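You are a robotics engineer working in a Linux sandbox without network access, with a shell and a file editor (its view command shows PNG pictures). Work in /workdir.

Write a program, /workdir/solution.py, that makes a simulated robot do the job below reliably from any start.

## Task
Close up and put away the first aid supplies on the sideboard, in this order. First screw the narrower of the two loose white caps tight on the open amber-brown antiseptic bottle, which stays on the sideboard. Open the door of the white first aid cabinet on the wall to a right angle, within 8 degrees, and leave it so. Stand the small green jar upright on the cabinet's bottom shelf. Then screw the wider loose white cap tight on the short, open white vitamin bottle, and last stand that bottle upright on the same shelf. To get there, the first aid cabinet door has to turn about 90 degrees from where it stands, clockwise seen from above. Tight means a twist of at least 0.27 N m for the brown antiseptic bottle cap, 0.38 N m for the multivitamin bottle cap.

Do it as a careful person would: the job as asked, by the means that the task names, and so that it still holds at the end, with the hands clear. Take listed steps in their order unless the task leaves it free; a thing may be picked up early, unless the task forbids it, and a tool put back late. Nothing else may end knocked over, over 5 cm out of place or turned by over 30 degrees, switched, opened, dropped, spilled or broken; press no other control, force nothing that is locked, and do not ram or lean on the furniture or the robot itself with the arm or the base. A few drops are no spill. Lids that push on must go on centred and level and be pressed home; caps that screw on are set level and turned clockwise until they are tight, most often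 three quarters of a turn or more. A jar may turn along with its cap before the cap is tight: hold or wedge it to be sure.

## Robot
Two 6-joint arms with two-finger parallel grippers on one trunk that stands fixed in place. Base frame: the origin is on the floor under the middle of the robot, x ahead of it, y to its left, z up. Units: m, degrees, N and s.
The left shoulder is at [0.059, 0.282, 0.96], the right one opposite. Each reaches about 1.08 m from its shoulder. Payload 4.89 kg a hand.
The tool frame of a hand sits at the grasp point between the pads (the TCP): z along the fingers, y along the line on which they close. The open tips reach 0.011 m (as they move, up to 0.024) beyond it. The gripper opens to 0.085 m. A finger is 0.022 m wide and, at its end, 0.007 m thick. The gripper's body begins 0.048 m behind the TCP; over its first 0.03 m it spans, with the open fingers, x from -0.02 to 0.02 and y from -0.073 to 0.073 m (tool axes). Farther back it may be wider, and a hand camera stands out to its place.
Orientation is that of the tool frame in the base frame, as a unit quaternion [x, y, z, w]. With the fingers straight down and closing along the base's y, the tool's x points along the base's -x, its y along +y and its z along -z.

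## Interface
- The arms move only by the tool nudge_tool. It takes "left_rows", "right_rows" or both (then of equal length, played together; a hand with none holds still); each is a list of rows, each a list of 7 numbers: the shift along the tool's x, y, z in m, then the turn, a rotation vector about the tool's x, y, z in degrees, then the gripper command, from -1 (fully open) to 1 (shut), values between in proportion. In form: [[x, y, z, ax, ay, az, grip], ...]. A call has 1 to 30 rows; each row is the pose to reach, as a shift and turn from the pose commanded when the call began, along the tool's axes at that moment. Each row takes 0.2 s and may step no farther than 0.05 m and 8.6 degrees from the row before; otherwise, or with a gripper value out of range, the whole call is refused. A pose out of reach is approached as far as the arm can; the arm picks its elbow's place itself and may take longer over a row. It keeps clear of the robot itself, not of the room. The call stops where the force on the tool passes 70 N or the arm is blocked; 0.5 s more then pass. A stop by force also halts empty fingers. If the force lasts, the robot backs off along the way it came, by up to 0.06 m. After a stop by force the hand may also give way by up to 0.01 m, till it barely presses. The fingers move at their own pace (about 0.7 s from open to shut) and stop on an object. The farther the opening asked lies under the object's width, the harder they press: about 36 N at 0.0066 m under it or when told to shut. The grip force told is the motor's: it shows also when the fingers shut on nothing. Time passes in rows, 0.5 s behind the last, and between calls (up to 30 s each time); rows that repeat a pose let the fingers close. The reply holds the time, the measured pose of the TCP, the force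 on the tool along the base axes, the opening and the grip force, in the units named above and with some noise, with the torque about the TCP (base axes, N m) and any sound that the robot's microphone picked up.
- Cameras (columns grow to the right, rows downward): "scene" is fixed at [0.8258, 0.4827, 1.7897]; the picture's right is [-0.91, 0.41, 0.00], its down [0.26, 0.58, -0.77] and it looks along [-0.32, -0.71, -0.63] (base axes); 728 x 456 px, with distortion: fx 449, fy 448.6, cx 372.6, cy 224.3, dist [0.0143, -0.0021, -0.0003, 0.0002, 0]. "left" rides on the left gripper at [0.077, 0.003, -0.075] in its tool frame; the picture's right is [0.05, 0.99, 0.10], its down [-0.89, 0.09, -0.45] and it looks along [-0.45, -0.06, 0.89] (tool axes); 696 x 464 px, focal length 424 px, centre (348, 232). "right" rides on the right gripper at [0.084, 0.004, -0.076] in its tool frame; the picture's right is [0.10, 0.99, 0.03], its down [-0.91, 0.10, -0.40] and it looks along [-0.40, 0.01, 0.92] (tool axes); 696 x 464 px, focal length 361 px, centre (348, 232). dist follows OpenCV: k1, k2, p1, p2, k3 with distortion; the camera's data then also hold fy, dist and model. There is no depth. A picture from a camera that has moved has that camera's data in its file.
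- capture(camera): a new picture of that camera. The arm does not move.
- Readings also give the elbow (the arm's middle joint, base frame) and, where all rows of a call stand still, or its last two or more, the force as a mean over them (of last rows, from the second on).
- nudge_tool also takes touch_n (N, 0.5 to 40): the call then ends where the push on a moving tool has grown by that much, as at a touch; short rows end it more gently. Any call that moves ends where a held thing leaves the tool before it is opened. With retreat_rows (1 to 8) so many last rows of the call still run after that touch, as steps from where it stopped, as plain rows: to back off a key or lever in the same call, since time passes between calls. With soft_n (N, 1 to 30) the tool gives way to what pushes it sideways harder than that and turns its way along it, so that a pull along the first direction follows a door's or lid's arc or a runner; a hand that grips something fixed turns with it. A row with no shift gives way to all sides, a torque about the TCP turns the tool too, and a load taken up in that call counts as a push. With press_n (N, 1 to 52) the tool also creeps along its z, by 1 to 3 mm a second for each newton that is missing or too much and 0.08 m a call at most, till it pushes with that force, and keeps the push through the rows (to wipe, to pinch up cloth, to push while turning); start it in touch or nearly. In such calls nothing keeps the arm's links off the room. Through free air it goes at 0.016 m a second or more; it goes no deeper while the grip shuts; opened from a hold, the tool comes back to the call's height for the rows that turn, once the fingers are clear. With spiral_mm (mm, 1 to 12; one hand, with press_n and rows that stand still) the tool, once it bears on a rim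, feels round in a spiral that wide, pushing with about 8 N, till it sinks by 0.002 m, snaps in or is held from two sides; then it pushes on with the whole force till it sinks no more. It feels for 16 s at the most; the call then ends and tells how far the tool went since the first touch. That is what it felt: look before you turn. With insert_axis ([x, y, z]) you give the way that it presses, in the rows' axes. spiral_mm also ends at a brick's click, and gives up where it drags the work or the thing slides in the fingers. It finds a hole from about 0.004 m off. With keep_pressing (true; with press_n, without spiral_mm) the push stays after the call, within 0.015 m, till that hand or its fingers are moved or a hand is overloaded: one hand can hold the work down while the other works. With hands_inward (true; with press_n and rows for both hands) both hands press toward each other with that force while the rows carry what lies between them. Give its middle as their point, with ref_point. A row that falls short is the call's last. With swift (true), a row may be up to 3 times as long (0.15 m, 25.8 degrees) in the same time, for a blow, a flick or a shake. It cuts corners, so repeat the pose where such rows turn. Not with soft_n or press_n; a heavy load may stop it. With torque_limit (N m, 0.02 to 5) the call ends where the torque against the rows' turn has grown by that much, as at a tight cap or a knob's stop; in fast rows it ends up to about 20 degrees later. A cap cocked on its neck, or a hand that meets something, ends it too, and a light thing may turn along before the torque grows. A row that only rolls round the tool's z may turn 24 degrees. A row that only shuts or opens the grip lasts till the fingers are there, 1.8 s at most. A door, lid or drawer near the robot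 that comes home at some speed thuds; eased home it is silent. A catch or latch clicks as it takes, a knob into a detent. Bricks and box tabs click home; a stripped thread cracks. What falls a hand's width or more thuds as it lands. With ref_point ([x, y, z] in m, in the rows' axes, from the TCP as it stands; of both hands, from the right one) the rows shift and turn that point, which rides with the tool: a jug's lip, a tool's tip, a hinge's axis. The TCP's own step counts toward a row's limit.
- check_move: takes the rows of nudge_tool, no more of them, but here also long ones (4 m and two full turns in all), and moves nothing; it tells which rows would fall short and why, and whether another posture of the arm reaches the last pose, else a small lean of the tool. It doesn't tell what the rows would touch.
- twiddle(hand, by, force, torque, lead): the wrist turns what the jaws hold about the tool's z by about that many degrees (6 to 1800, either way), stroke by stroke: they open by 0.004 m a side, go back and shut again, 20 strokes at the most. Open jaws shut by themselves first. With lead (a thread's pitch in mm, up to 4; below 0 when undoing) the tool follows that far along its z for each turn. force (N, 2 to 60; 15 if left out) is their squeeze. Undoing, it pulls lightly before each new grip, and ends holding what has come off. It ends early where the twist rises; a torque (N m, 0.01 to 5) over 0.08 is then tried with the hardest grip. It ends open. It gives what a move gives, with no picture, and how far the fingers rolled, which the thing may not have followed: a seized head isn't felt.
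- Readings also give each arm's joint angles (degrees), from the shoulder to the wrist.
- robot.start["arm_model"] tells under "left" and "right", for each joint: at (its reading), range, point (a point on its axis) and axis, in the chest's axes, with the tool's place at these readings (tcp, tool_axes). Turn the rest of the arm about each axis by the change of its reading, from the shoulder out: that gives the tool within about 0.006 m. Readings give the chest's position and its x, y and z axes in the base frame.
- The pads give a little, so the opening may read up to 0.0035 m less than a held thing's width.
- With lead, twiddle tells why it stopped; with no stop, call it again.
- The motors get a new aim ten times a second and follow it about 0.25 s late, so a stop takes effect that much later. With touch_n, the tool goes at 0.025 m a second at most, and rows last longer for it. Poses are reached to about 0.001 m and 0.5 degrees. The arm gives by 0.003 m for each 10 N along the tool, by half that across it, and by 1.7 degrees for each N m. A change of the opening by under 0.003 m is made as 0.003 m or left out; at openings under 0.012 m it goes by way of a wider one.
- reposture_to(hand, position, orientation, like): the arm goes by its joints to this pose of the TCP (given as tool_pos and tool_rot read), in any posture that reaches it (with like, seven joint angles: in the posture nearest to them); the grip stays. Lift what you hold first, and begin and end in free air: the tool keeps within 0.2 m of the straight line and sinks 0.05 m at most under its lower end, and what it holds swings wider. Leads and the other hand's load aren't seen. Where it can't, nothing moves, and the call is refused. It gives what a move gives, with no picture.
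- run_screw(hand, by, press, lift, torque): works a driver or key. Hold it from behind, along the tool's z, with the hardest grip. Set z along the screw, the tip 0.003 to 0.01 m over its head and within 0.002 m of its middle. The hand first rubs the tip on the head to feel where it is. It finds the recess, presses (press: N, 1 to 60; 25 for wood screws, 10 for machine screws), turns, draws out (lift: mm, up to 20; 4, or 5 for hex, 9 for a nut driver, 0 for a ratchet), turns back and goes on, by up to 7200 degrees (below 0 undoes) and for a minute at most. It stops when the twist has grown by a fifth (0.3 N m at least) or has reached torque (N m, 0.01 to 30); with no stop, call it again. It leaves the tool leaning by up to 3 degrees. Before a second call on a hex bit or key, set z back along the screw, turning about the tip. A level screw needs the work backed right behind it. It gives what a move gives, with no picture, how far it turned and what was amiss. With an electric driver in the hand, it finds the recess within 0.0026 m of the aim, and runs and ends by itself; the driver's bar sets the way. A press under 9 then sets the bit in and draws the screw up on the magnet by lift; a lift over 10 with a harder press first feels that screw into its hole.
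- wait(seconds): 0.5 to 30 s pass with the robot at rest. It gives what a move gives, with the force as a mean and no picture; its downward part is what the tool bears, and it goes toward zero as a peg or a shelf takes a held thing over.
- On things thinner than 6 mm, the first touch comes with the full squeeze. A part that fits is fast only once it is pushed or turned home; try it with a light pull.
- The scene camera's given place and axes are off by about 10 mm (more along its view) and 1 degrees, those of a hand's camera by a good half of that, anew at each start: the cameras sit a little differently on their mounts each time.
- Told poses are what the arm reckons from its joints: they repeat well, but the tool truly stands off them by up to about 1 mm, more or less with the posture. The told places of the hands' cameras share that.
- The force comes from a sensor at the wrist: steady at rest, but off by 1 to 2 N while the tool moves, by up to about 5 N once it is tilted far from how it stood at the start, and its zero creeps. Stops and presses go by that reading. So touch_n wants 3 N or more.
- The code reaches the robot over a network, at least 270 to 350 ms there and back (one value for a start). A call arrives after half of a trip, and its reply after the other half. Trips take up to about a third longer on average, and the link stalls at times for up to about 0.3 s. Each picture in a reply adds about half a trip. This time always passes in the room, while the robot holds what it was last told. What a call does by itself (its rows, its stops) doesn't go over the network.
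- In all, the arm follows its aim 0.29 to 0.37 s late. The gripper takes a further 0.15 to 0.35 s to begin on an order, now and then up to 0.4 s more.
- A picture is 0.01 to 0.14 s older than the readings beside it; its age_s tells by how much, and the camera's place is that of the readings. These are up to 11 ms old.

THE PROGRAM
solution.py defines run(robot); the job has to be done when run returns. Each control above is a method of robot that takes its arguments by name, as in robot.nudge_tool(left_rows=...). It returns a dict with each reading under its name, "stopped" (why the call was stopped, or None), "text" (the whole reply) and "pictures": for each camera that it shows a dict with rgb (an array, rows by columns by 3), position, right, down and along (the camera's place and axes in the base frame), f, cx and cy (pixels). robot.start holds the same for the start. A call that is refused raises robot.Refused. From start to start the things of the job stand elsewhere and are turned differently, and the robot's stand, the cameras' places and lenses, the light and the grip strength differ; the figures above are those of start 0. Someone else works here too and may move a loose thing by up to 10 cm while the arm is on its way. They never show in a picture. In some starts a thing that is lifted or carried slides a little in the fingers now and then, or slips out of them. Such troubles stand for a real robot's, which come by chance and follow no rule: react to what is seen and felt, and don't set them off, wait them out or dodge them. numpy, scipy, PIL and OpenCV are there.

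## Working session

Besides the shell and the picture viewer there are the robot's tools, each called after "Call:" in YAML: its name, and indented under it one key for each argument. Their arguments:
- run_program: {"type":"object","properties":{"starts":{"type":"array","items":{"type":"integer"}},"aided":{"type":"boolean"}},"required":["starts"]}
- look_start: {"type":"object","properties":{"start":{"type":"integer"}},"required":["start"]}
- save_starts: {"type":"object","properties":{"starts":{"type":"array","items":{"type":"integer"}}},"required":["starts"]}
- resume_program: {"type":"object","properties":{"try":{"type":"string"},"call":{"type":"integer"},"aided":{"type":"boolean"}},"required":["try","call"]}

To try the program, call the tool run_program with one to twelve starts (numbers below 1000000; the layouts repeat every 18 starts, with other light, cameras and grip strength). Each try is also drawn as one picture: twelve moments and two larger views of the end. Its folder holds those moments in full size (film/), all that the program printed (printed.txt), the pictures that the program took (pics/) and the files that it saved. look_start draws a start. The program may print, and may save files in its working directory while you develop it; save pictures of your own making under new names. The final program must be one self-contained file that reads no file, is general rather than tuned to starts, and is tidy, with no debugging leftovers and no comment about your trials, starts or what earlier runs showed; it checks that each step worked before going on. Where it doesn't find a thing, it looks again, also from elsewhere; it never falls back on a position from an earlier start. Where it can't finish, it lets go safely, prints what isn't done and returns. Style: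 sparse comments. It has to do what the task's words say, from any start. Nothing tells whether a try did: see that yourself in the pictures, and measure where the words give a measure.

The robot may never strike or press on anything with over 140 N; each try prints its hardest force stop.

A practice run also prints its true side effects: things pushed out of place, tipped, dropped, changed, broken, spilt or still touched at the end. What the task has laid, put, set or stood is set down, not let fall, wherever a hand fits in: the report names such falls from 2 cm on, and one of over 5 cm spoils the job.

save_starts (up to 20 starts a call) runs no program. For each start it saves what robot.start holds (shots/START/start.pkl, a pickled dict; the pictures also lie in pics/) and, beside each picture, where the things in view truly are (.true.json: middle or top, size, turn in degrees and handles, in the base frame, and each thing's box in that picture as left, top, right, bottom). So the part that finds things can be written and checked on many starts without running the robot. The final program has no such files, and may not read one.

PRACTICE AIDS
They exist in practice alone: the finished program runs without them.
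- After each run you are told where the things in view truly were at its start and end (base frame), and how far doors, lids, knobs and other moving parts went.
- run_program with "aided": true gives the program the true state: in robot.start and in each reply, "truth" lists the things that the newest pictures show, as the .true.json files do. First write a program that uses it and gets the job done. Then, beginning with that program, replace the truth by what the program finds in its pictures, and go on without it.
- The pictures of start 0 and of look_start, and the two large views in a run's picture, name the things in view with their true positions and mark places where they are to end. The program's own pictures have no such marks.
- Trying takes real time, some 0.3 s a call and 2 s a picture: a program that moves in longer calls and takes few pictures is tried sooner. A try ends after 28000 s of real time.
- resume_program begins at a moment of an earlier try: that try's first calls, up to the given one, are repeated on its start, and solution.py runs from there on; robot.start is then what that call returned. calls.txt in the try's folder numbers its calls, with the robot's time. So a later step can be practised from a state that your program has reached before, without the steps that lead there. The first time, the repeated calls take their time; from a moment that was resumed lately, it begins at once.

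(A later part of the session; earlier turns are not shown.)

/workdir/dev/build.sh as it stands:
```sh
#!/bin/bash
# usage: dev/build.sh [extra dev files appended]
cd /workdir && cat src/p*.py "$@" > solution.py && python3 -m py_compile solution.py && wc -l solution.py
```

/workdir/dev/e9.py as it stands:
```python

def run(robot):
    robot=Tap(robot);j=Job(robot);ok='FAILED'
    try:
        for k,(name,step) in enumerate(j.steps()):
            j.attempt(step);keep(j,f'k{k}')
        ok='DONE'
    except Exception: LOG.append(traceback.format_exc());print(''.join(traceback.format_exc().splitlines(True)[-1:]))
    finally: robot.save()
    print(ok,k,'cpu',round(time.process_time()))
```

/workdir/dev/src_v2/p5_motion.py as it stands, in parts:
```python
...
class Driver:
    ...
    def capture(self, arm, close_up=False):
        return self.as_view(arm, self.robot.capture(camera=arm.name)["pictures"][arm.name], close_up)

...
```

Call:
run_program:
  starts: [612,1861,2400,3160,4501,5690,70005,81004,90023,100016]

```text
start 612: the program ran to its end; ended at 1399 s after 353 calls; force stops 1, the hardest at 70 N; side effects: none; picture: runs/065_start612/film.png
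truly, at the start (base frame, m): brown antiseptic bottle middle [0.723, -0.474, 0.866], turned -115.0 degrees; first aid cabinet door middle [0.687, -0.573, 1.35], turned to 0.0 degrees (shut 0.0, open 105.0); green balm jar middle [0.66, -0.35, 0.825], turned 37.0 degrees; multivitamin bottle middle [0.433, -0.542, 0.848], turned -169.0 degrees
truly, at the end (base frame, m): brown antiseptic bottle middle [0.725, -0.475, 0.866], turned -114.0 degrees; first aid cabinet door middle [0.648, -0.32, 1.35], turned to 90.5 degrees (shut 0.0, open 105.0); green balm jar middle [0.727, -0.594, 1.157], turned -14.0 degrees; bottom first aid cabinet shelf top [0.745, -0.618, 1.132], turned -128.0 degrees; multivitamin bottle middle [0.672, -0.667, 1.18], turned -134.0 degrees
truly, parts that move: first aid cabinet door turns from 0 (shut) to 105 (open) degrees: 0 at the start, 0 to 90.5 on the way, 90.5 at the end; kitchen scale tare button slides from 0 (shut) to 2 (open) mm: -0 at the start, -0 to -0 on the way, -0 at the end; surface cleaner bottle trigger turns from 0 (shut) to 20 (open) degrees: -0 at the start, -0 to -0 on the way, -0 at the end; right sideboard door turns from 0 (shut) to 108 (open) degrees: 0 at the start, 0 to 0 on the way, 0 at the end; top sideboard drawer slides from 0 (shut) to 308 (open) mm: 0 at the start, 0 to 0 on the way, 0 at the end
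Both bottles are capped, the cabinet stands open and the supplies are on its bottom shelf.

start 1861: the program ran to its end; ended at 1046 s after 251 calls; force stops 0; side effects: none; picture: runs/065_start1861/film.png
truly, at the start (base frame, m): brown antiseptic bottle middle [0.59, -0.678, 0.867], turned 39.0 degrees; first aid cabinet door middle [0.536, -0.703, 1.35], turned to 0.0 degrees (shut 0.0, open 105.0); green balm jar middle [0.546, -0.511, 0.826], turned 40.0 degrees; multivitamin bottle middle [0.241, -0.655, 0.849], turned 117.0 degrees
truly, at the end (base frame, m): brown antiseptic bottle middle [0.591, -0.679, 0.867], turned 39.0 degrees; first aid cabinet door middle [0.545, -0.446, 1.35], turned to 91.1 degrees (shut 0.0, open 105.0); green balm jar middle [0.575, -0.732, 1.158], turned 40.0 degrees; bottom first aid cabinet shelf top [0.585, -0.757, 1.133], turned -139.0 degrees; multivitamin bottle middle [0.517, -0.789, 1.181], turned 128.0 degrees; balm jar lid middle [0.575, -0.732, 1.18], turned 40.0 degrees
truly, parts that move: first aid cabinet door turns from 0 (shut) to 105 (open) degrees: 0 at the start, 0 to 91.1 on the way, 91.1 at the end; kitchen scale tare button slides from 0 (shut) to 2 (open) mm: -0 at the start, -0 to -0 on the way, -0 at the end; surface cleaner bottle trigger turns from 0 (shut) to 20 (open) degrees: -0 at the start, -0 to -0 on the way, -0 at the end; top sideboard drawer slides from 0 (shut) to 308 (open) mm: 0 at the start, 0 to 0 on the way, 0 at the end; right sideboard door turns from 0 (shut) to 108 (open) degrees: 0 at the start, 0 to 0 on the way, 0 at the end
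Both bottles are capped, the cabinet stands open and the supplies are on its bottom shelf.

start 2400: the program ran to its end; ended at 867 s after 224 calls; force stops 0; side effects: none; picture: runs/065_start2400/film.png
truly, at the start (base frame, m): brown antiseptic bottle middle [0.718, 0.515, 0.873], turned -124.0 degrees; first aid cabinet door middle [0.661, 0.541, 1.357], turned to 0.0 degrees (shut 0.0, open 105.0); green balm jar middle [0.482, 0.54, 0.832], turned 129.0 degrees; multivitamin bottle middle [0.5, 0.364, 0.855], turned 74.0 degrees
truly, at the end (base frame, m): brown antiseptic bottle middle [0.718, 0.515, 0.873], turned -125.0 degrees; first aid cabinet door middle [0.405, 0.556, 1.357], turned to 91.0 degrees (shut 0.0, open 105.0); green balm jar middle [0.75, 0.51, 1.164], turned 25.0 degrees; bottom first aid cabinet shelf top [0.717, 0.588, 1.139], turned -50.0 degrees; multivitamin bottle middle [0.687, 0.572, 1.187], turned 91.0 degrees
truly, parts that move: first aid cabinet door turns from 0 (shut) to 105 (open) degrees: 0 at the start, 0 to 91 on the way, 91 at the end; kitchen scale tare button slides from 0 (shut) to 2 (open) mm: -0 at the start, -0 to -0 on the way, -0 at the end; surface cleaner bottle trigger turns from 0 (shut) to 20 (open) degrees: -0 at the start, -0 to -0 on the way, -0 at the end; top sideboard drawer slides from 0 (shut) to 308 (open) mm: 0 at the start, 0 to 0 on the way, 0 at the end; right sideboard door turns from 0 (shut) to 108 (open) degrees: 0 at the start, 0 to 0 on the way, 0 at the end
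Both bottles are capped, the cabinet stands open and the supplies are on its bottom shelf.

start 3160: the program ran to its end; ended at 926 s after 240 calls; force stops 0; side effects: none; picture: runs/065_start3160/film.png
truly, at the start (base frame, m): brown antiseptic bottle middle [0.574, 0.656, 0.874], turned -99.0 degrees; first aid cabinet door middle [0.63, 0.618, 1.357], turned to 0.0 degrees (shut 0.0, open 105.0); green balm jar middle [0.402, 0.61, 0.833], turned 143.0 degrees; multivitamin bottle middle [0.503, 0.48, 0.856], turned 45.0 degrees
truly, at the end (base frame, m): brown antiseptic bottle middle [0.572, 0.655, 0.874], turned -99.0 degrees; first aid cabinet door middle [0.374, 0.608, 1.357], turned to 91.0 degrees (shut 0.0, open 105.0); green balm jar middle [0.728, 0.583, 1.165], turned 30.0 degrees; bottom first aid cabinet shelf top [0.681, 0.67, 1.14], turned -45.0 degrees; multivitamin bottle middle [0.66, 0.648, 1.188], turned 48.0 degrees
truly, parts that move: first aid cabinet door turns from 0 (shut) to 105 (open) degrees: 0 at the start, 0 to 91 on the way, 91 at the end; kitchen scale tare button slides from 0 (shut) to 2 (open) mm: -0 at the start, -0 to -0 on the way, -0 at the end; surface cleaner bottle trigger turns from 0 (shut) to 20 (open) degrees: -0 at the start, -0 to -0 on the way, -0 at the end; top sideboard drawer slides from 0 (shut) to 308 (open) mm: 0 at the start, 0 to 0 on the way, 0 at the end; right sideboard door turns from 0 (shut) to 108 (open) degrees: 0 at the start, 0 to 0 on the way, 0 at the end
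Both bottles are capped, the cabinet stands open and the supplies are on its bottom shelf.

start 4501: the program ran to its end; ended at 646 s after 176 calls; force stops 0; side effects: none; picture: runs/065_start4501/film.png
truly, at the start (base frame, m): brown antiseptic bottle middle [0.873, -0.108, 0.872], turned 160.0 degrees; first aid cabinet door middle [0.874, -0.007, 1.355], turned to 0.0 degrees (shut 0.0, open 105.0); green balm jar middle [0.714, 0.15, 0.831], turned 96.0 degrees; multivitamin bottle middle [0.645, 0.087, 0.854], turned -95.0 degrees
truly, at the end (base frame, m): brown antiseptic bottle middle [0.873, -0.106, 0.872], turned 160.0 degrees; first aid cabinet door middle [0.696, 0.181, 1.355], turned to 91.7 degrees (shut 0.0, open 105.0); green balm jar middle [0.918, -0.001, 1.163], turned 26.0 degrees; bottom first aid cabinet shelf top [0.947, -0.01, 1.138], turned -93.0 degrees; multivitamin bottle middle [0.919, -0.091, 1.186], turned -84.0 degrees
truly, parts that move: first aid cabinet door turns from 0 (shut) to 105 (open) degrees: 0 at the start, 0 to 91.7 on the way, 91.7 at the end; kitchen scale tare button slides from 0 (shut) to 2 (open) mm: -0 at the start, -0 to -0 on the way, -0 at the end; surface cleaner bottle trigger turns from 0 (shut) to 20 (open) degrees: -0 at the start, -0 to -0 on the way, -0 at the end; right sideboard door turns from 0 (shut) to 108 (open) degrees: 0 at the start, 0 to 0 on the way, 0 at the end; top sideboard drawer slides from 0 (shut) to 308 (open) mm: 0 at the start, 0 to 0 on the way, 0 at the end
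Both bottles are capped, the cabinet stands open and the supplies are on its bottom shelf.

start 5690: the program ran to its end; ended at 617 s after 175 calls; force stops 0; side effects: none; picture: runs/065_start5690/film.png
truly, at the start (base frame, m): brown antiseptic bottle middle [0.819, 0.035, 0.862], turned -31.0 degrees; first aid cabinet door middle [0.881, -0.126, 1.345], turned to 0.0 degrees (shut 0.0, open 105.0); green balm jar middle [0.727, 0.06, 0.821], turned 96.0 degrees; multivitamin bottle middle [0.642, -0.261, 0.844], turned -15.0 degrees
truly, at the end (base frame, m): brown antiseptic bottle middle [0.819, 0.036, 0.862], turned -31.0 degrees; first aid cabinet door middle [0.713, 0.071, 1.345], turned to 92.1 degrees (shut 0.0, open 105.0); green balm jar middle [0.914, -0.222, 1.153], turned 96.0 degrees; bottom first aid cabinet shelf top [0.954, -0.133, 1.128], turned -96.0 degrees; multivitamin bottle middle [0.93, -0.133, 1.176], turned -5.0 degrees
truly, parts that move: first aid cabinet door turns from 0 (shut) to 105 (open) degrees: 0 at the start, 0 to 92.1 on the way, 92.1 at the end; kitchen scale tare button slides from 0 (shut) to 2 (open) mm: -0 at the start, -0 to -0 on the way, -0 at the end; surface cleaner bottle trigger turns from 0 (shut) to 20 (open) degrees: -0 at the start, -0 to -0 on the way, -0 at the end; right sideboard door turns from 0 (shut) to 108 (open) degrees: 0 at the start, 0 to 0 on the way, 0 at the end; top sideboard drawer slides from 0 (shut) to 308 (open) mm: 0 at the start, 0 to 0 on the way, 0 at the end
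Both bottles are capped, the cabinet stands open and the supplies are on its bottom shelf.

start 70005: the program ran to its end; ended at 613 s after 171 calls; force stops 0; side effects: none; picture: runs/065_start70005/film.png
truly, at the start (base frame, m): brown antiseptic bottle middle [0.84, 0.097, 0.871], turned -32.0 degrees; first aid cabinet door middle [0.851, 0.089, 1.355], turned to 0.0 degrees (shut 0.0, open 105.0); green balm jar middle [0.666, 0.225, 0.83], turned 99.0 degrees; multivitamin bottle middle [0.624, 0.066, 0.853], turned 93.0 degrees
truly, at the end (base frame, m): brown antiseptic bottle middle [0.84, 0.098, 0.871], turned -30.0 degrees; first aid cabinet door middle [0.643, 0.244, 1.355], turned to 92.0 degrees (shut 0.0, open 105.0); green balm jar middle [0.891, 0.104, 1.162], turned 81.0 degrees; bottom first aid cabinet shelf top [0.924, 0.099, 1.137], turned -83.0 degrees; multivitamin bottle middle [0.91, 0.016, 1.185], turned 112.0 degrees
truly, parts that move: first aid cabinet door turns from 0 (shut) to 105 (open) degrees: 0 at the start, 0 to 92 on the way, 92 at the end; kitchen scale tare button slides from 0 (shut) to 2 (open) mm: -0 at the start, -0 to -0 on the way, -0 at the end; surface cleaner bottle trigger turns from 0 (shut) to 20 (open) degrees: -0 at the start, -0 to -0 on the way, -0 at the end; right sideboard door turns from 0 (shut) to 108 (open) degrees: 0 at the start, 0 to 0 on the way, 0 at the end
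Both bottles are capped, the cabinet stands open and the supplies are on its bottom shelf.

start 81004: the program ran to its end; ended at 668 s after 183 calls; force stops 0; side effects: none; picture: runs/065_start81004/film.png
truly, at the start (base frame, m): brown antiseptic bottle middle [0.846, -0.088, 0.861], turned 143.0 degrees; first aid cabinet door middle [0.877, -0.151, 1.344], turned to 0.0 degrees (shut 0.0, open 105.0); green balm jar middle [0.765, -0.026, 0.82], turned 65.0 degrees; multivitamin bottle middle [0.631, -0.276, 0.843], turned 15.0 degrees
truly, at the end (base frame, m): brown antiseptic bottle middle [0.847, -0.088, 0.861], turned 142.0 degrees; first aid cabinet door middle [0.706, 0.041, 1.344], turned to 91.0 degrees (shut 0.0, open 105.0); green balm jar middle [0.917, -0.236, 1.152], turned 75.0 degrees; bottom first aid cabinet shelf top [0.95, -0.157, 1.127], turned -95.0 degrees; multivitamin bottle middle [0.927, -0.153, 1.175], turned 30.0 degrees
truly, parts that move: first aid cabinet door turns from 0 (shut) to 105 (open) degrees: 0 at the start, 0 to 91 on the way, 91 at the end; kitchen scale tare button slides from 0 (shut) to 2 (open) mm: -0 at the start, -0 to -0 on the way, -0 at the end; surface cleaner bottle trigger turns from 0 (shut) to 20 (open) degrees: -0 at the start, -0 to -0 on the way, -0 at the end; right sideboard door turns from 0 (shut) to 108 (open) degrees: 0 at the start, 0 to 0 on the way, 0 at the end
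Both bottles are capped, the cabinet stands open and the supplies are on its bottom shelf.

start 90023: the program ran to its end; ended at 623 s after 168 calls; force stops 0; side effects: none; picture: runs/065_start90023/film.png
truly, at the start (base frame, m): brown antiseptic bottle middle [0.88, -0.17, 0.859], turned 68.0 degrees; first aid cabinet door middle [0.804, -0.007, 1.343], turned to 0.0 degrees (shut 0.0, open 105.0); green balm jar middle [0.681, 0.118, 0.818], turned 105.0 degrees; multivitamin bottle middle [0.567, -0.084, 0.841], turned 14.0 degrees
truly, at the end (base frame, m): brown antiseptic bottle middle [0.881, -0.17, 0.859], turned 69.0 degrees; first aid cabinet door middle [0.612, 0.168, 1.343], turned to 92.4 degrees (shut 0.0, open 105.0); green balm jar middle [0.851, -0.094, 1.15], turned 106.0 degrees; bottom first aid cabinet shelf top [0.877, -0.005, 1.126], turned -89.0 degrees; multivitamin bottle middle [0.851, -0.004, 1.173], turned 18.0 degrees
truly, parts that move: first aid cabinet door turns from 0 (shut) to 105 (open) degrees: 0 at the start, 0 to 92.4 on the way, 92.4 at the end; kitchen scale tare button slides from 0 (shut) to 2 (open) mm: -0 at the start, -0 to -0 on the way, -0 at the end; surface cleaner bottle trigger turns from 0 (shut) to 20 (open) degrees: -0 at the start, -0 to -0 on the way, -0 at the end; top sideboard drawer slides from 0 (shut) to 308 (open) mm: 0 at the start, 0 to 0 on the way, 0 at the end; right sideboard door turns from 0 (shut) to 108 (open) degrees: 0 at the start, 0 to 0 on the way, 0 at the end
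Both bottles are capped, the cabinet stands open and the supplies are on its bottom shelf.

start 100016: the program ran to its end; ended at 586 s after 158 calls; force stops 0; side effects: none; picture: runs/065_start100016/film.png
truly, at the start (base frame, m): brown antiseptic bottle middle [0.893, 0.163, 0.871], turned -145.0 degrees; first aid cabinet door middle [0.894, 0.023, 1.355], turned to 0.0 degrees (shut 0.0, open 105.0); green balm jar middle [0.741, 0.135, 0.83], turned 85.0 degrees; multivitamin bottle middle [0.649, -0.147, 0.853], turned 165.0 degrees
truly, at the end (base frame, m): brown antiseptic bottle middle [0.894, 0.161, 0.871], turned -146.0 degrees; first aid cabinet door middle [0.701, 0.195, 1.355], turned to 91.8 degrees (shut 0.0, open 105.0); green balm jar middle [0.939, -0.064, 1.162], turned 102.0 degrees; bottom first aid cabinet shelf top [0.967, 0.026, 1.137], turned -88.0 degrees; multivitamin bottle middle [0.944, 0.026, 1.185], turned -175.0 degrees
truly, parts that move: first aid cabinet door turns from 0 (shut) to 105 (open) degrees: 0 at the start, 0 to 91.8 on the way, 91.8 at the end; kitchen scale tare button slides from 0 (shut) to 2 (open) mm: -0 at the start, -0 to -0 on the way, -0 at the end; surface cleaner bottle trigger turns from 0 (shut) to 20 (open) degrees: -0 at the start, -0 to -0 on the way, -0 at the end; right sideboard door turns from 0 (shut) to 108 (open) degrees: 0 at the start, 0 to 0 on the way, 0 at the end
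Both bottles are capped, the cabinet stands open and the supplies are on its bottom shelf.
```

```bash
cd /workdir; awk '{printf "%s:%s:%s ", $1, int($2), substr($4,1,3); for(i=5;i<=NF;i++) printf "%s ", $i}' runs/065_start612/calls.txt | sed 's/:nud//g' | cut -c1-5000; echo; ls runs/065_start612/pics | grep -v json | tr '\n' ' '
```

```text
1:5 2:10 3:14 4:14:cap 5:19 6:23 7:24:cap 8:30 9:30:cap 10:35 11:35:cap 12:40 13:41:cap 14:46 15:50 16:57 17:62 18:62:cap 19:68 20:68:cap 21:73 22:73:cap 23:77 24:78:cap 25:83 26:83:cap 27:118 28:122 29:124:rep 30:130 31:130:cap 32:134 33:136 34:138 35:142 36:144 37:146 38:149 39:149:cap 40:157 41:159:rep 42:165 43:171 44:176 45:176:cap 46:180 47:183 48:191 49:197 50:197:cap 51:201 52:203 53:206 54:210 55:210:cap 56:212 57:216 58:218 59:220 60:223 61:224:cap 62:227 63:229 64:231 65:237 66:240 67:245 68:247 69:252 70:254 71:259 72:261 73:267 74:269 75:274 76:276 77:280 78:282 79:283 80:284 81:287 82:288 83:291 84:298 85:303 86:307 87:309:rep 88:314 89:315:cap 90:319 91:321 92:323 93:327 94:329 95:331 96:334 97:334:cap 98:360 99:365 100:367:rep 101:373 102:376 103:378 104:384 105:389 106:390 107:393 108:395 109:401 110:405 111:407:rep 112:410 113:412:rep 114:416 115:418:rep 116:422 117:429 118:429:cap 119:437 120:442 121:446 122:447:cap 123:451 124:456 125:456:cap 126:462 127:462:cap 128:466 129:466:cap 130:472 131:477 132:485 133:492 134:492:cap 135:498 136:498:cap 137:508 138:515 139:515:cap 140:520 141:524 142:524:cap 143:556 144:563 145:563:cap 146:567 147:569 148:571 149:577 150:584 151:590 152:597 153:603 154:605 155:608 156:610 157:612 158:613:cap 159:616 160:625 161:631 162:637 163:642 164:647 165:647:cap 166:654 167:659 168:663 169:663:cap 170:666 171:667:cap 172:673 173:674:cap 174:679 175:679:cap 176:685 177:689 178:698 179:703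 180:703:cap 181:708 182:708:cap 183:716 184:722 185:723:cap 186:730 187:730:cap 188:750 189:754 190:755:cap 191:764 192:769 193:774 194:779 195:782 196:784 197:790 198:792 199:795 200:800 201:805 202:811 203:816 204:816:cap 205:820 206:820:cap 207:836 208:838:rep 209:842 210:842:cap 211:845 212:847 213:850 214:855 215:862 216:869 217:873 218:875 219:878 220:878:cap 221:889 222:896 223:897:rep 224:901 225:909 226:909:cap 227:916 228:921 229:925 230:925:cap 231:928 232:929:cap 233:934 234:938 235:939:cap 236:946 237:946:cap 238:952 239:957 240:963 241:968 242:968:cap 243:974 244:974:cap 245:977 246:978:cap 247:983 248:983:cap 249:1008 250:1012 251:1013:cap 252:1016 253:1018 254:1020 255:1026 256:1031 257:1037 258:1039 259:1042 260:1043 261:1046 262:1046:cap 263:1055 264:1061 265:1068 266:1069:cap 267:1076 268:1081 269:1086 270:1086:cap 271:1090 272:1090:cap 273:1097 274:1103 275:1103:cap 276:1108 277:1109:cap 278:1114 279:1118 280:1125 281:1131 282:1131:cap 283:1137 284:1137:cap 285:1141 286:1141:cap 287:1146 288:1146:cap 289:1183 290:1189 291:1191:rep 292:1198 293:1198:cap 294:1202 295:1204 296:1206 297:1210 298:1213 299:1214 300:1217 301:1225 302:1231 303:1238 304:1238:cap 305:1241 306:1243 307:1246 308:1249 309:1250:cap 310:1252 311:1256 312:1257 313:1260 314:1265 315:1266:cap 316:1269 317:1271 318:1273 319:1279 320:1281 321:1286 322:1288 323:1294 324:1295 325:1301 326:1302 327:1305 328:1306 329:1307 330:1309 331:1312 332:1313 333:1316 334:1330 335:1335 336:1336:rep 337:1342 338:1347 339:1349:rep 340:1355 341:1356:cap 342:1359 343:1362 344:1365 345:1370 346:1377 347:1384 348:1388 349:1389 350:1392 351:1392:cap 352:1398 353:1398:cap 

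000_left.png 000_right.png 000_scene.png 006_left.png 010_left.png 013_left.png 015_left.png 019_left.png 027_right.png 030_right.png 032_right.png 035_right.png 038_right.png 045_right.png 055_right.png 064_left.png 070_right.png 076_right.png 083_right.png 117_right.png 126_right.png 151_right.png 155_left.png 159_left.png 161_left.png 163_left.png 169_right.png 171_right.png 175_right.png 178_right.png 182_right.png 196_right.png 204_right.png 209_left.png 211_left.png 213_left.png 215_left.png 221_right.png 223_right.png 226_right.png 228_right.png 232_right.png 247_right.png 249_right.png 254_right.png 264_right.png 271_right.png 275_left.png 277_left.png 281_left.png 283_left.png 288_right.png 290_right.png 292_right.png 294_right.png 298_right.png 309_right.png 314_right.png 318_left.png 320_left.png 323_left.png 325_left.png 331_right.png 333_right.png 335_right.png 337_right.png 343_left.png 354_right.png 360_right.png 366_right.png 393_right.png 404_right.png 406_right.png 
```

View /workdir/runs/065_start612/film.png

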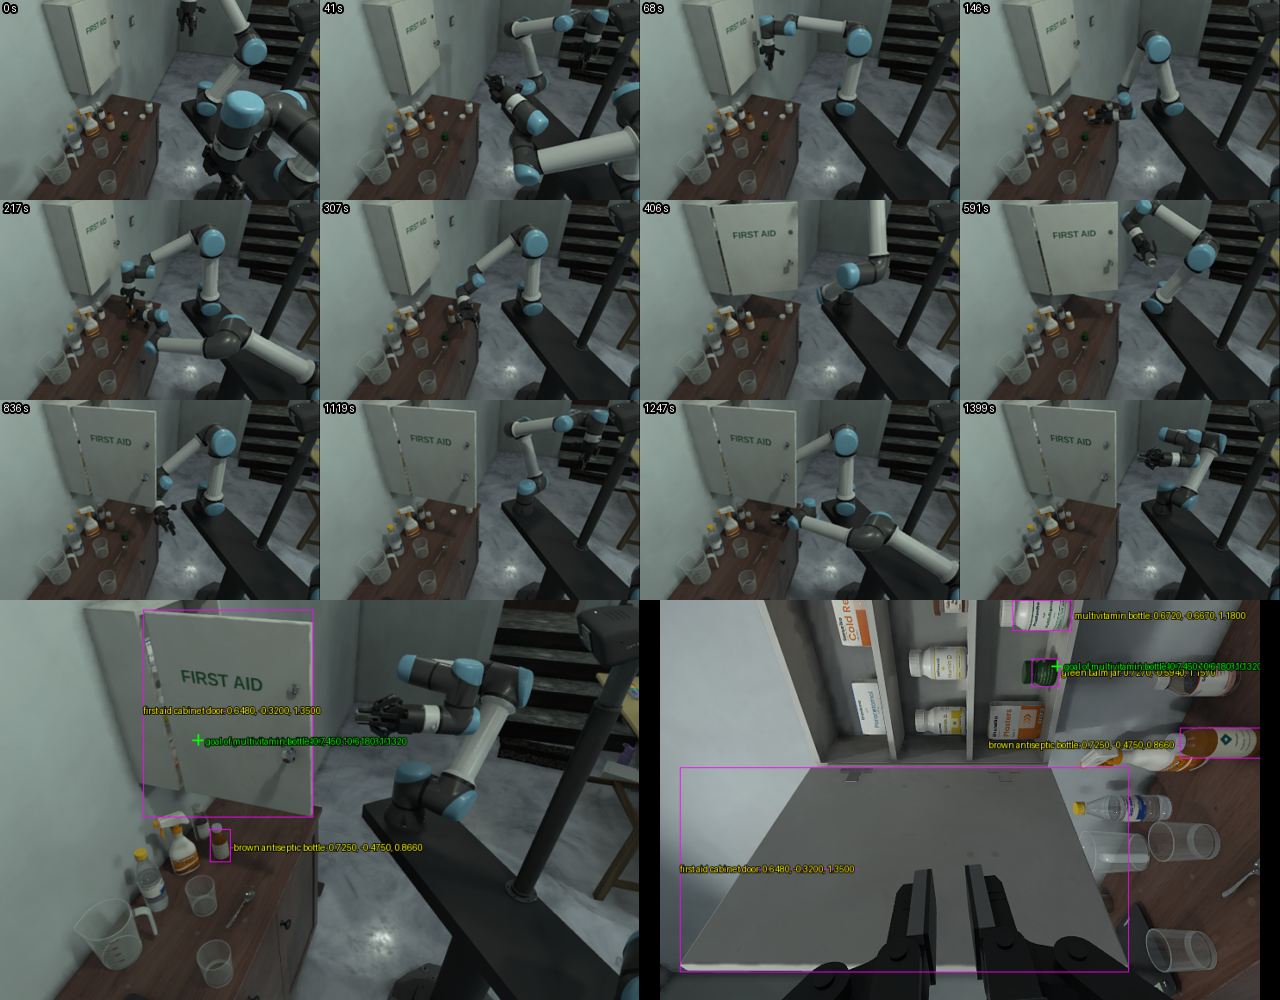

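```bash
cd /workdir; cat dev/mont.py | head -20; python3 - <<'E'
import cv2,numpy as np
N=['151_right','155_left','169_right','171_right','182_right','196_right','221_right','254_right','264_right','288_right','298_right','309_right']
ims=[]
for n in N:
    im=cv2.resize(cv2.imread(f'/workdir/runs/065_start612/pics/{n}.png'),(464,309),interpolation=cv2.INTER_AREA);im=np.clip(im*1.3,0,255).astype(np.uint8);cv2.putText(im,n,(4,16),0,.6,(0,255,255),2);ims.append(im)
cv2.imwrite('/workdir/view/s612.png',np.vstack([np.hstack(ims[k:k+3]) for k in range(0,12,3)]))
E
cat src/p3_things.py
```

```text
import sys,pickle,numpy as np
from PIL import Image, ImageDraw
def mont(ims,out,cols=2,labels=None,scale=1):
    ims=[Image.fromarray(i) if isinstance(i,np.ndarray) else Image.open(i).convert('RGB') for i in ims]
    if scale!=1: ims=[i.resize((int(i.width*scale),int(i.height*scale)),Image.LANCZOS) for i in ims]
    w=max(i.width for i in ims);h=max(i.height for i in ims)
    W=Image.new('RGB',(w*cols,h*((len(ims)+cols-1)//cols)))
    for k,i in enumerate(ims):
        ImageDraw.Draw(i).text((4,4),str(labels[k] if labels else k),fill=(255,255,0));W.paste(i,((k%cols)*w,(k//cols)*h))
    W.save(out)
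if __name__=='__main__':
    mont(sys.argv[4:],sys.argv[1],int(sys.argv[2]),[a.split('/')[-1] for a in sys.argv[4:]],float(sys.argv[3]))


# ---------------------------------------------------------------- things on the sideboard

def wood_tones(views):
    """The tones of the sideboard's top in each camera."""
    spots, tones = grid(np.arange(-0.4, 0, 0.01), np.arange(0.02, 0.6, 0.01), [0]), {}
    for view in views:
        pixels = view.project(spots)
        tones.setdefault(view.camera, []).extend(sample(view.tones, pixels[view.sees(pixels)]))
    return {camera: np.median(seen, 0) for camera, seen in tones.items()}


def outline_of(shape, pose, view):
    """The view, with points and outward normals of the outline that a round thing has in it."""
    eye = apply(np.linalg.inv(pose), view.eye)
    radii, heights = np.array(shape.outline).T
    outward, upward = np.r_[0, np.diff(heights), 0], np.r_[-1, -np.diff(radii), 1]
    points, tangents = [], []
    for k, (radius, height) in enumerate(shape.outline):
        ring = circle(radius, height, 48)
        around = unit(ring * (1, 1, 0))
        below, above = (np.sum((outward[j] * around + upward[j] * UP) * (eye - ring), 1) > 0 for j in (k, k + 1))
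        if shape.mouth_shows and eye[2] > height == heights[-1]:
            below = ~above
        points.append(ring[below != above])
        tangents.append(np.cross(UP, around[below != above]) * np.where(above, 1, -1)[below != above, None])
        if k and abs(share := (radius - upward[k] / outward[k] * (eye[2] - height)) / np.hypot(*eye[:2])) < 1:
            for side in (-1, 1):
                turn = yaw_pose(np.arctan2(eye[1], eye[0]) + side * np.arccos(share))
                low, high = apply(turn, vector(radii[k - 1:k + 1], 0, heights[k - 1:k + 1]))
                points.append(np.linspace(low, high, int(np.linalg.norm(high - low) / 0.002) + 2)[1:-1])
                tangents.append(np.broadcast_to(side * (high - low), points[-1].shape))
    points, tangents = np.vstack(points), np.vstack(tangents)
    sight = unit(eye - points)
    way = points[:, None] + np.arange(0.003, 0.07, 0.003)[:, None] * sight[:, None]
    shown = (np.hypot(way[..., 0], way[..., 1]) > shape.radius_at(way[..., 2]) - 0.0003).all(1)
    return view, apply(pose, points[shown]), unit(np.cross(tangents, sight))[shown] @ pose[:3, :3].T


def colour_score(views, shape, feet, stance=np.eye(4)):
    """For each place: how well the thing's colour fills its body there, and ends around it."""
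    levels = np.linspace(shape.coloured_from + 0.004, 0.8 * shape.height, 3)
    body = np.vstack([circle(0.7 * shape.radius_at(z), z, 6) for z in levels])
    air = np.vstack([circle(shape.radius_at(z) + 0.012, z, 8) for z in (0, shape.height)]
                    + [circle(0.005, shape.height + 0.03, 4)])
    shares = []
    for points in (apply(stance, body), apply(stance, air)):
        total, count = 0, 0.2 * len(points)
        for view in views:
            pixels = view.project(feet[:, None] + points)
            seen = view.sees(pixels)
            total = total + (sample(view.colours[shape.colour], pixels) * seen).sum(1)
            count = count + seen.sum(1)
        shares.append(total / count)
    return shares[0], 1 - shares[1]


def fit_thing(views, shape, pose, spreads=None, span=0.008, rise=0.0):
    """Pose of a thing near a guess, shifted along its level axes or as told, and how well its outline fits."""
    spreads = spreads or np.where(np.abs(pose[2, :3]) < 0.5, span, rise)
    outlines = [outline_of(shape, pose, view) for view in views]

    def score(tries):
        return sum(edge_score(view, points + (tries @ pose[:3, :3].T)[:, None], normals).sum(1)
                   for view, points, normals in outlines)

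    pose = pose @ make_pose(place=scan(score, np.zeros(3), (spreads, 0.0008)))
    axes = pose[:3, :3].T[np.flatnonzero(spreads)]
    for _ in range(2):
        amounts, agreement = fit_edges([outline_of(shape, pose, view) for view in views], lambda _: axes)
        pose = shifted(pose, amounts @ axes)
    return pose, agreement


def likely_places(views, shape, stances, count, near=None):
    """The places, on the sideboard or close round a given one, where the colours suit a thing best."""
    if near is None:
        feet = grid(np.arange(-TABLE_DEPTH, -shape.radius, 0.006), np.arange(0, 0.85, 0.006), [0])
    else:
        feet = near + grid(*[(-0.004, 0, 0.004)] * 2, [0])
    filled, ended = np.stack([colour_score(views, shape, feet, stance) for stance in stances], 1)
    score, places = (filled ** 2 * ended * (filled > 0.4)).max(0), []
    while len(places) < count and score.max() > 0.05:
        places.append(feet[score.argmax()])
        score[np.linalg.norm(feet - places[-1], axis=1) < 0.016] = 0
    return places


def best_match(views, shape, guesses):
    """How far the best of these poses exceeds the least believable fit, and that pose refined."""
    found = []
    for guess in guesses:
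        pose, agreement = fit_thing(views, shape, guess)
        (filled,), (ended,) = colour_score(views, shape, np.zeros((1, 3)), pose)
        found.append((agreement * ramp(filled, 0.25, 0.6) * ramp(ended, 0.1, 0.4), pose))
        DEBUG.append((agreement, filled, ended, pose[:3, 3]))
    quality, pose = max(found, key=lambda match: match[0], default=(0, None))
    return quality - {"white": 0.6, "pale": 0.52}.get(shape.colour, 0.4), pose


def find_thing(views, shape, near=None):
    """Foot of a thing that stands upright on the sideboard or close to a place; None if not seen."""
    places = likely_places(views, shape, [np.eye(4)], 12, near)
    excess, pose = best_match(views, shape, [make_pose(place=place) for place in places])
    return pose[:3, 3] if excess > 0 else None


def shading(views, cap, pose, unseen=0.0):
    """How unevenly a cap's top is lit in this pose: hardly at all, unless it is really the open end."""
    disc = apply(pose, np.vstack([circle(share * cap.radius, cap.height, 24) for share in (0.2, 0.4, 0.55, 0.7)]))
    facing = [view for view in views if unit(view.eye - pose[:3, 3]) @ pose[:3, 2] > 0.3]
    return np.median([sample(view.tones[..., 0], view.project(disc)).std()
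                      for view in facing if view.sees(view.project(disc)).all()] or unseen)


def find_fallen(views, shape):
    """Place and heading of a thing if it lies on its side; else None."""
    upright = [make_pose(place=place) for place in likely_places(views, shape, [np.eye(4)], 12)]
    stances = yaw_pose(np.arange(0, 360, 10) * DEG) @ shape.fallen
    lying = [shifted(stance, place) for place in likely_places(views, shape, stances[:18:3], 3) for stance in stances]
    excess, pose = best_match(views, shape, upright + lying)
    if pose is None or pose[2, 2] > 0.5:
        return None
    middle = pose @ np.linalg.inv(shape.fallen)
    excess, pose = best_match(views, shape, middle @ yaw_pose(np.arange(-6, 7, 2) * DEG) @ shape.fallen)
    middle = pose @ np.linalg.inv(shape.fallen)
    if shape in CAPS:
        middle = min(middle, middle @ yaw_pose(np.pi), key=lambda way: shading(views, shape, way @ shape.fallen, 0.11))
    return np.array([*middle[:2, 3], 0, np.arctan2(middle[1, 0], middle[0, 0])]) if excess > 0 else None


def find_bottle(views, thread, tight):
    """Feet of a bottle and its cap, or of the two as one where the cap sits on the neck."""
    cap = None if tight else find_thing(views, thread.cap)
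    bottle = find_thing(views, thread.closed if cap is None else thread.bottle)
    necks = [bottle + thread.level(turned) * UP for turned in (0, 4, 8) if cap is None and bottle is not None]
    seated = tight or any(find_thing(views, thread.cap, neck) is not None for neck in necks)
    return {thread.closed: bottle} if seated else {thread.bottle: bottle, thread.cap: cap}


def is_gone(view, shape, foot, stance=np.eye(4)):
    """Whether bare wood shows where a thing ought to be."""
    return colour_score([view], replace(shape, colour="wood", coloured_from=0), foot[None], stance)[0][0] > 0.68


def map_clutter(views, known):
    """Which cells over the sideboard may hold something other than the known posts."""
    xs, ys, heights = (corner + CELL * np.arange(count) for corner, count in zip(FIELD_CORNER, FIELD_CELLS))
    ground, votes = vector(xs[:, None], ys, 0), np.zeros(FIELD_CELLS, np.float32)
    for view in views:
        bare = cv2.morphologyEx(view.colours["wood"] * view.unmasked, cv2.MORPH_OPEN, np.ones((5, 5)))
        _, patches, sizes, _ = cv2.connectedComponentsWithStats(np.uint8(bare > 0.3))
        bare *= sizes[patches, cv2.CC_STAT_AREA] > 3000
        votes += np.dstack([sample(bare, view.project(ground + height * UP)) for height in heights])
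    doubtful = votes < 0.8
    gap = np.minimum.reduce([post_distance(ground, foot, radius, 1) for foot, radius, _ in known], initial=1)
    covered = (ndimage.binary_fill_holes(doubtful[:, :, 0] | doubtful[:, :, 1]) & (gap > 0.008)
               & (box_distance(ground, (0.006 - TABLE_DEPTH, 0.006, -1), (-0.006, 9, 1)) < 0))
    solid = ndimage.binary_opening(covered, iterations=3)
    aside = ndimage.distance_transform_edt(~solid) * CELL
    tops = np.logical_and.accumulate(doubtful, 2).sum(2) * CELL * solid
    tops = np.minimum(ndimage.maximum_filter(tops, 13), TALLEST_CLUTTER)
    overhang = np.interp(heights, (0, 0.1, 0.15), (0.002, 0.01, 0.025))
    filled = doubtful & (heights <= tops[..., None]) & (aside[..., None] <= overhang)
    filled[:, :, :3] |= (covered & (gap > 0.02))[..., None]
    return filled


DEBUG = []
```

View /workdir/view/s612.png

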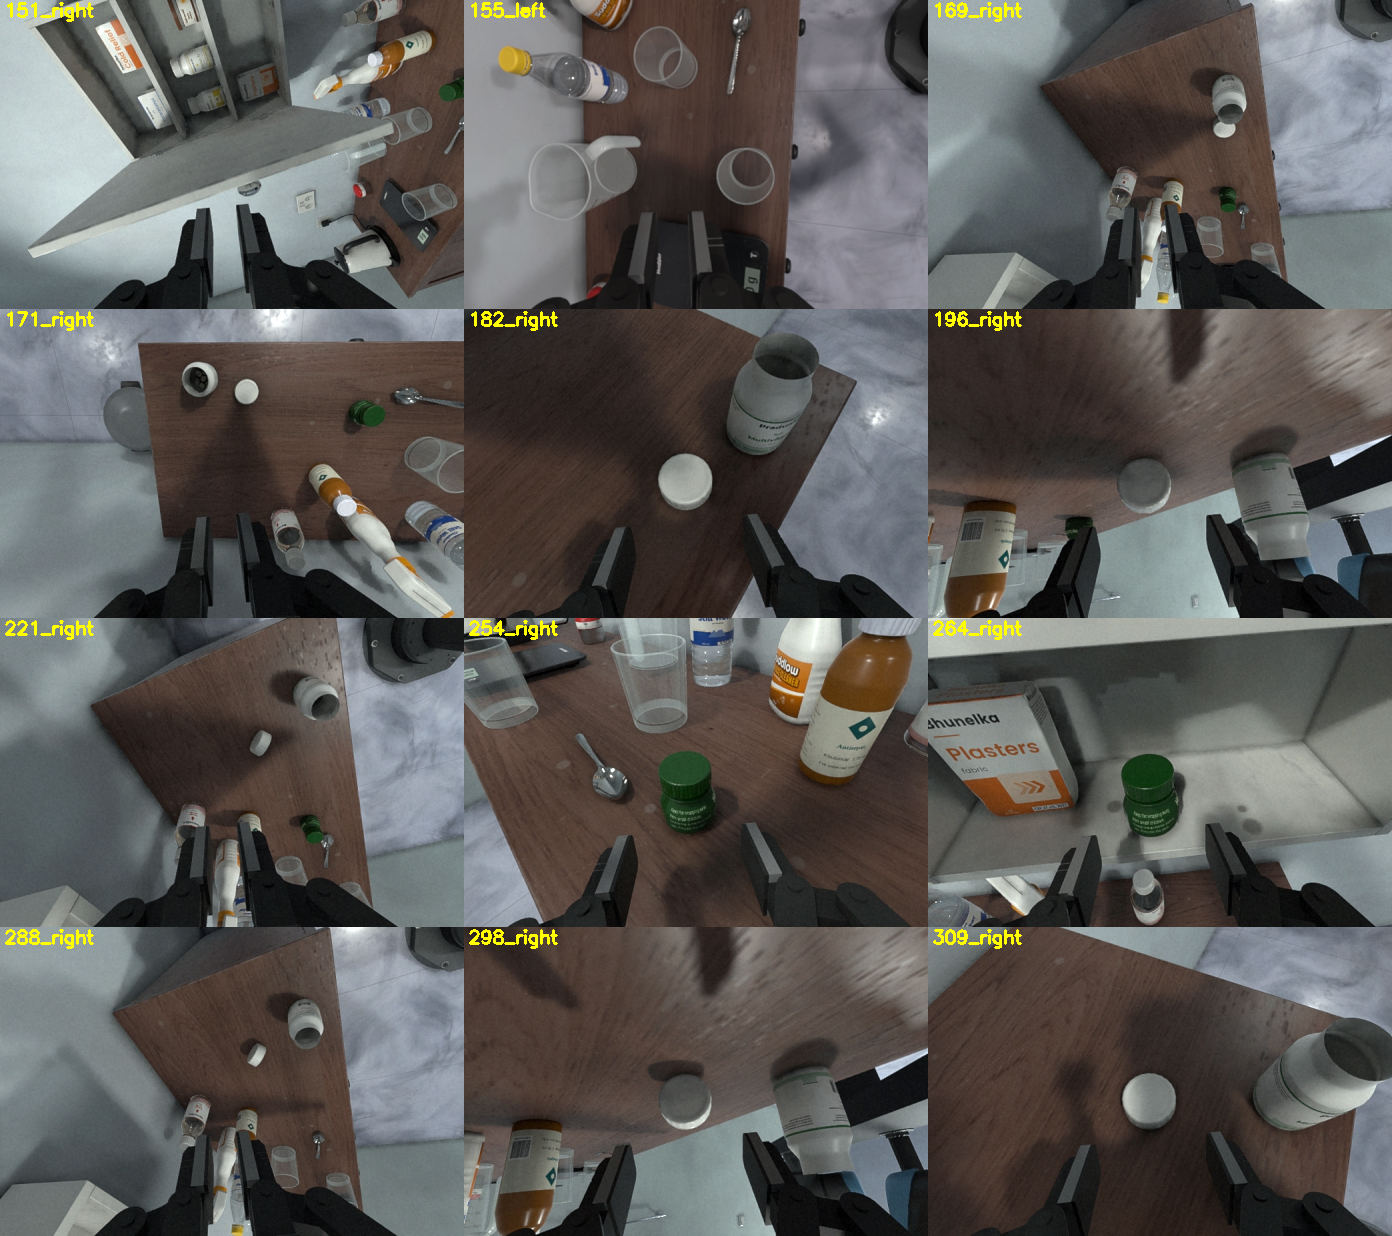

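```bash
cd /workdir; sed 's/enumerate(j.steps())/enumerate(j.steps()[:5])/' dev/e9.py > dev/e14.py; dev/build.sh dev/h.py dev/e14.py
```

```text
2260 solution.py
```

Call:
run_program:
  starts: [612]

```text
start 612: the program ran to its end; ended at 448 s after 117 calls; force stops 0; side effects: none; picture: runs/066_start612/film.png
truly, at the start (base frame, m): brown antiseptic bottle middle [0.723, -0.474, 0.866], turned -115.0 degrees; first aid cabinet door middle [0.687, -0.573, 1.35], turned to 0.0 degrees (shut 0.0, open 105.0); green balm jar middle [0.66, -0.35, 0.825], turned 37.0 degrees; multivitamin bottle middle [0.433, -0.542, 0.848], turned -169.0 degrees
truly, at the end (base frame, m): brown antiseptic bottle middle [0.724, -0.474, 0.866], turned -114.0 degrees; first aid cabinet door middle [0.651, -0.317, 1.35], turned to 92.0 degrees (shut 0.0, open 105.0); green balm jar middle [0.66, -0.35, 0.825], turned 37.0 degrees; bottom first aid cabinet shelf top [0.745, -0.618, 1.132], turned -128.0 degrees; multivitamin bottle middle [0.433, -0.542, 0.848], turned -169.0 degrees
truly, parts that move: first aid cabinet door turns from 0 (shut) to 105 (open) degrees: 0 at the start, 0 to 92 on the way, 92 at the end; kitchen scale tare button slides from 0 (shut) to 2 (open) mm: -0 at the start, -0 to -0 on the way, -0 at the end; surface cleaner bottle trigger turns from 0 (shut) to 20 (open) degrees: -0 at the start, -0 to -0 on the way, -0 at the end; right sideboard door turns from 0 (shut) to 108 (open) degrees: 0 at the start, 0 to 0 on the way, 0 at the end
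DONE 4 cpu 71
```

```bash
cd /workdir; grep "swing\|kept\|angle" runs/066_start612/log.txt; cat > solution.py <<'E'
import pickle
def run(robot):
    s=dict(robot.start);print(s['text'][:1500])
    s['more']={c:robot.capture(camera=c)['pictures'][c] for c in ('scene','right','left')}
    pickle.dump(s,open('s.pkl','wb'))
E
sed -n 96,112p runs/065_start612/calls.txt
```

```text
kept k0 call 26 t 84
kept k1 call 85 t 306
kept k2 call 100 t 353
kept k3 call 100 t 353
swing right (-1, -1) False [[0.0, -49.0], [91.0, 56.0]]
angle 92.1 [-0.76 -0.05 0.5 ]
kept k4 call 117 t 447
96 334.3 s nudge_tool
97 334.6 s capture
98 360.5 s nudge_tool
99 365.9 s nudge_tool
100 367.5 s reposture_to
101 373.2 s nudge_tool
102 376.6 s nudge_tool
103 378.6 s nudge_tool
104 384.0 s nudge_tool
105 389.2 s nudge_tool
106 390.5 s nudge_tool
107 393.0 s nudge_tool
108 395.6 s nudge_tool
109 401.9 s nudge_tool
110 405.9 s nudge_tool
111 407.4 s reposture_to
112 410.0 s nudge_tool
```

Call:
resume_program:
  try: "065_start612"
  call: 105

```text
start 612: the program ran to its end; ended at 391 s after 3 calls; force stops 0; side effects: first aid cabinet door1 is still touched; picture: runs/067_start612/film.png
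truly, at the start (base frame, m): brown antiseptic bottle middle [0.723, -0.474, 0.866], turned -115.0 degrees; first aid cabinet door middle [0.687, -0.573, 1.35], turned to 0.0 degrees (shut 0.0, open 105.0); green balm jar middle [0.66, -0.35, 0.825], turned 37.0 degrees; multivitamin bottle middle [0.433, -0.542, 0.848], turned -169.0 degrees
truly, at the end (base frame, m): brown antiseptic bottle middle [0.725, -0.475, 0.866], turned -114.0 degrees; first aid cabinet door middle [0.615, -0.398, 1.35], turned to 63.4 degrees (shut 0.0, open 105.0); green balm jar middle [0.66, -0.35, 0.825], turned 37.0 degrees; multivitamin bottle middle [0.433, -0.542, 0.848], turned -169.0 degrees; vitamin D bottle middle [0.812, -0.533, 1.329], turned -127.0 degrees; vitamin D bottle cap middle [0.812, -0.533, 1.372], turned -127.0 degrees; box of plasters middle [0.812, -0.533, 1.184], turned -127.0 degrees; paracetamol box middle [0.796, -0.553, 1.461], turned -128.0 degrees
truly, parts that move: first aid cabinet door turns from 0 (shut) to 105 (open) degrees: 0 at the start, 0 to 63.4 on the way, 63.4 at the end; kitchen scale tare button slides from 0 (shut) to 2 (open) mm: -0 at the start, -0 to -0 on the way, -0 at the end; surface cleaner bottle trigger turns from 0 (shut) to 20 (open) degrees: -0 at the start, -0 to -0 on the way, -0 at the end; right sideboard door turns from 0 (shut) to 108 (open) degrees: 0 at the start, 0 to 0 on the way, 0 at the end
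clock: 389.2
left_tool_pos: [0.003, 0.2498, 1.2438]
left_tool_rot: [0.501, 0.866, -0.002, 0.001]
left_force: [0.3, 0.2, 0.3]
left_torque: [-0.03, 0.03, 0.01]
left_width: 0.0144
left_finger_force: 0.1
left_joint angles: [59.0, -45.4, 0.0, 100.0, 54.8, 89.8, -1.1]
left_elbow: [-0.102, 0.6761, 1.2589]
right_tool_pos: [0.4798, -0.3294, 1.304]
right_tool_rot: [0.0, -0.707, 0.708, -0.001]
right_force: [-38.5, 6.9, 4.3]
right_torque: [-0.18, 0.0, -1.66]
right_width: 0.0332
right_finger_force: 95.0
right_joint angles: [-127.2, -81.4, 0.0, 66.7, 255.4, -52.6, 90.0]
right_elbow: [0.3202, -0.0899, 1.0239]
right joints allow a turn about the tool's z of: [80.0, -260.0]
chest position: [-0.0011, 0.0003, 0.9601]
chest axes: [[1.0, 0.0, 0.0014], [0.0, 1.0, -0.0002], [-0.0014, 0.0002, 1.0]]
```

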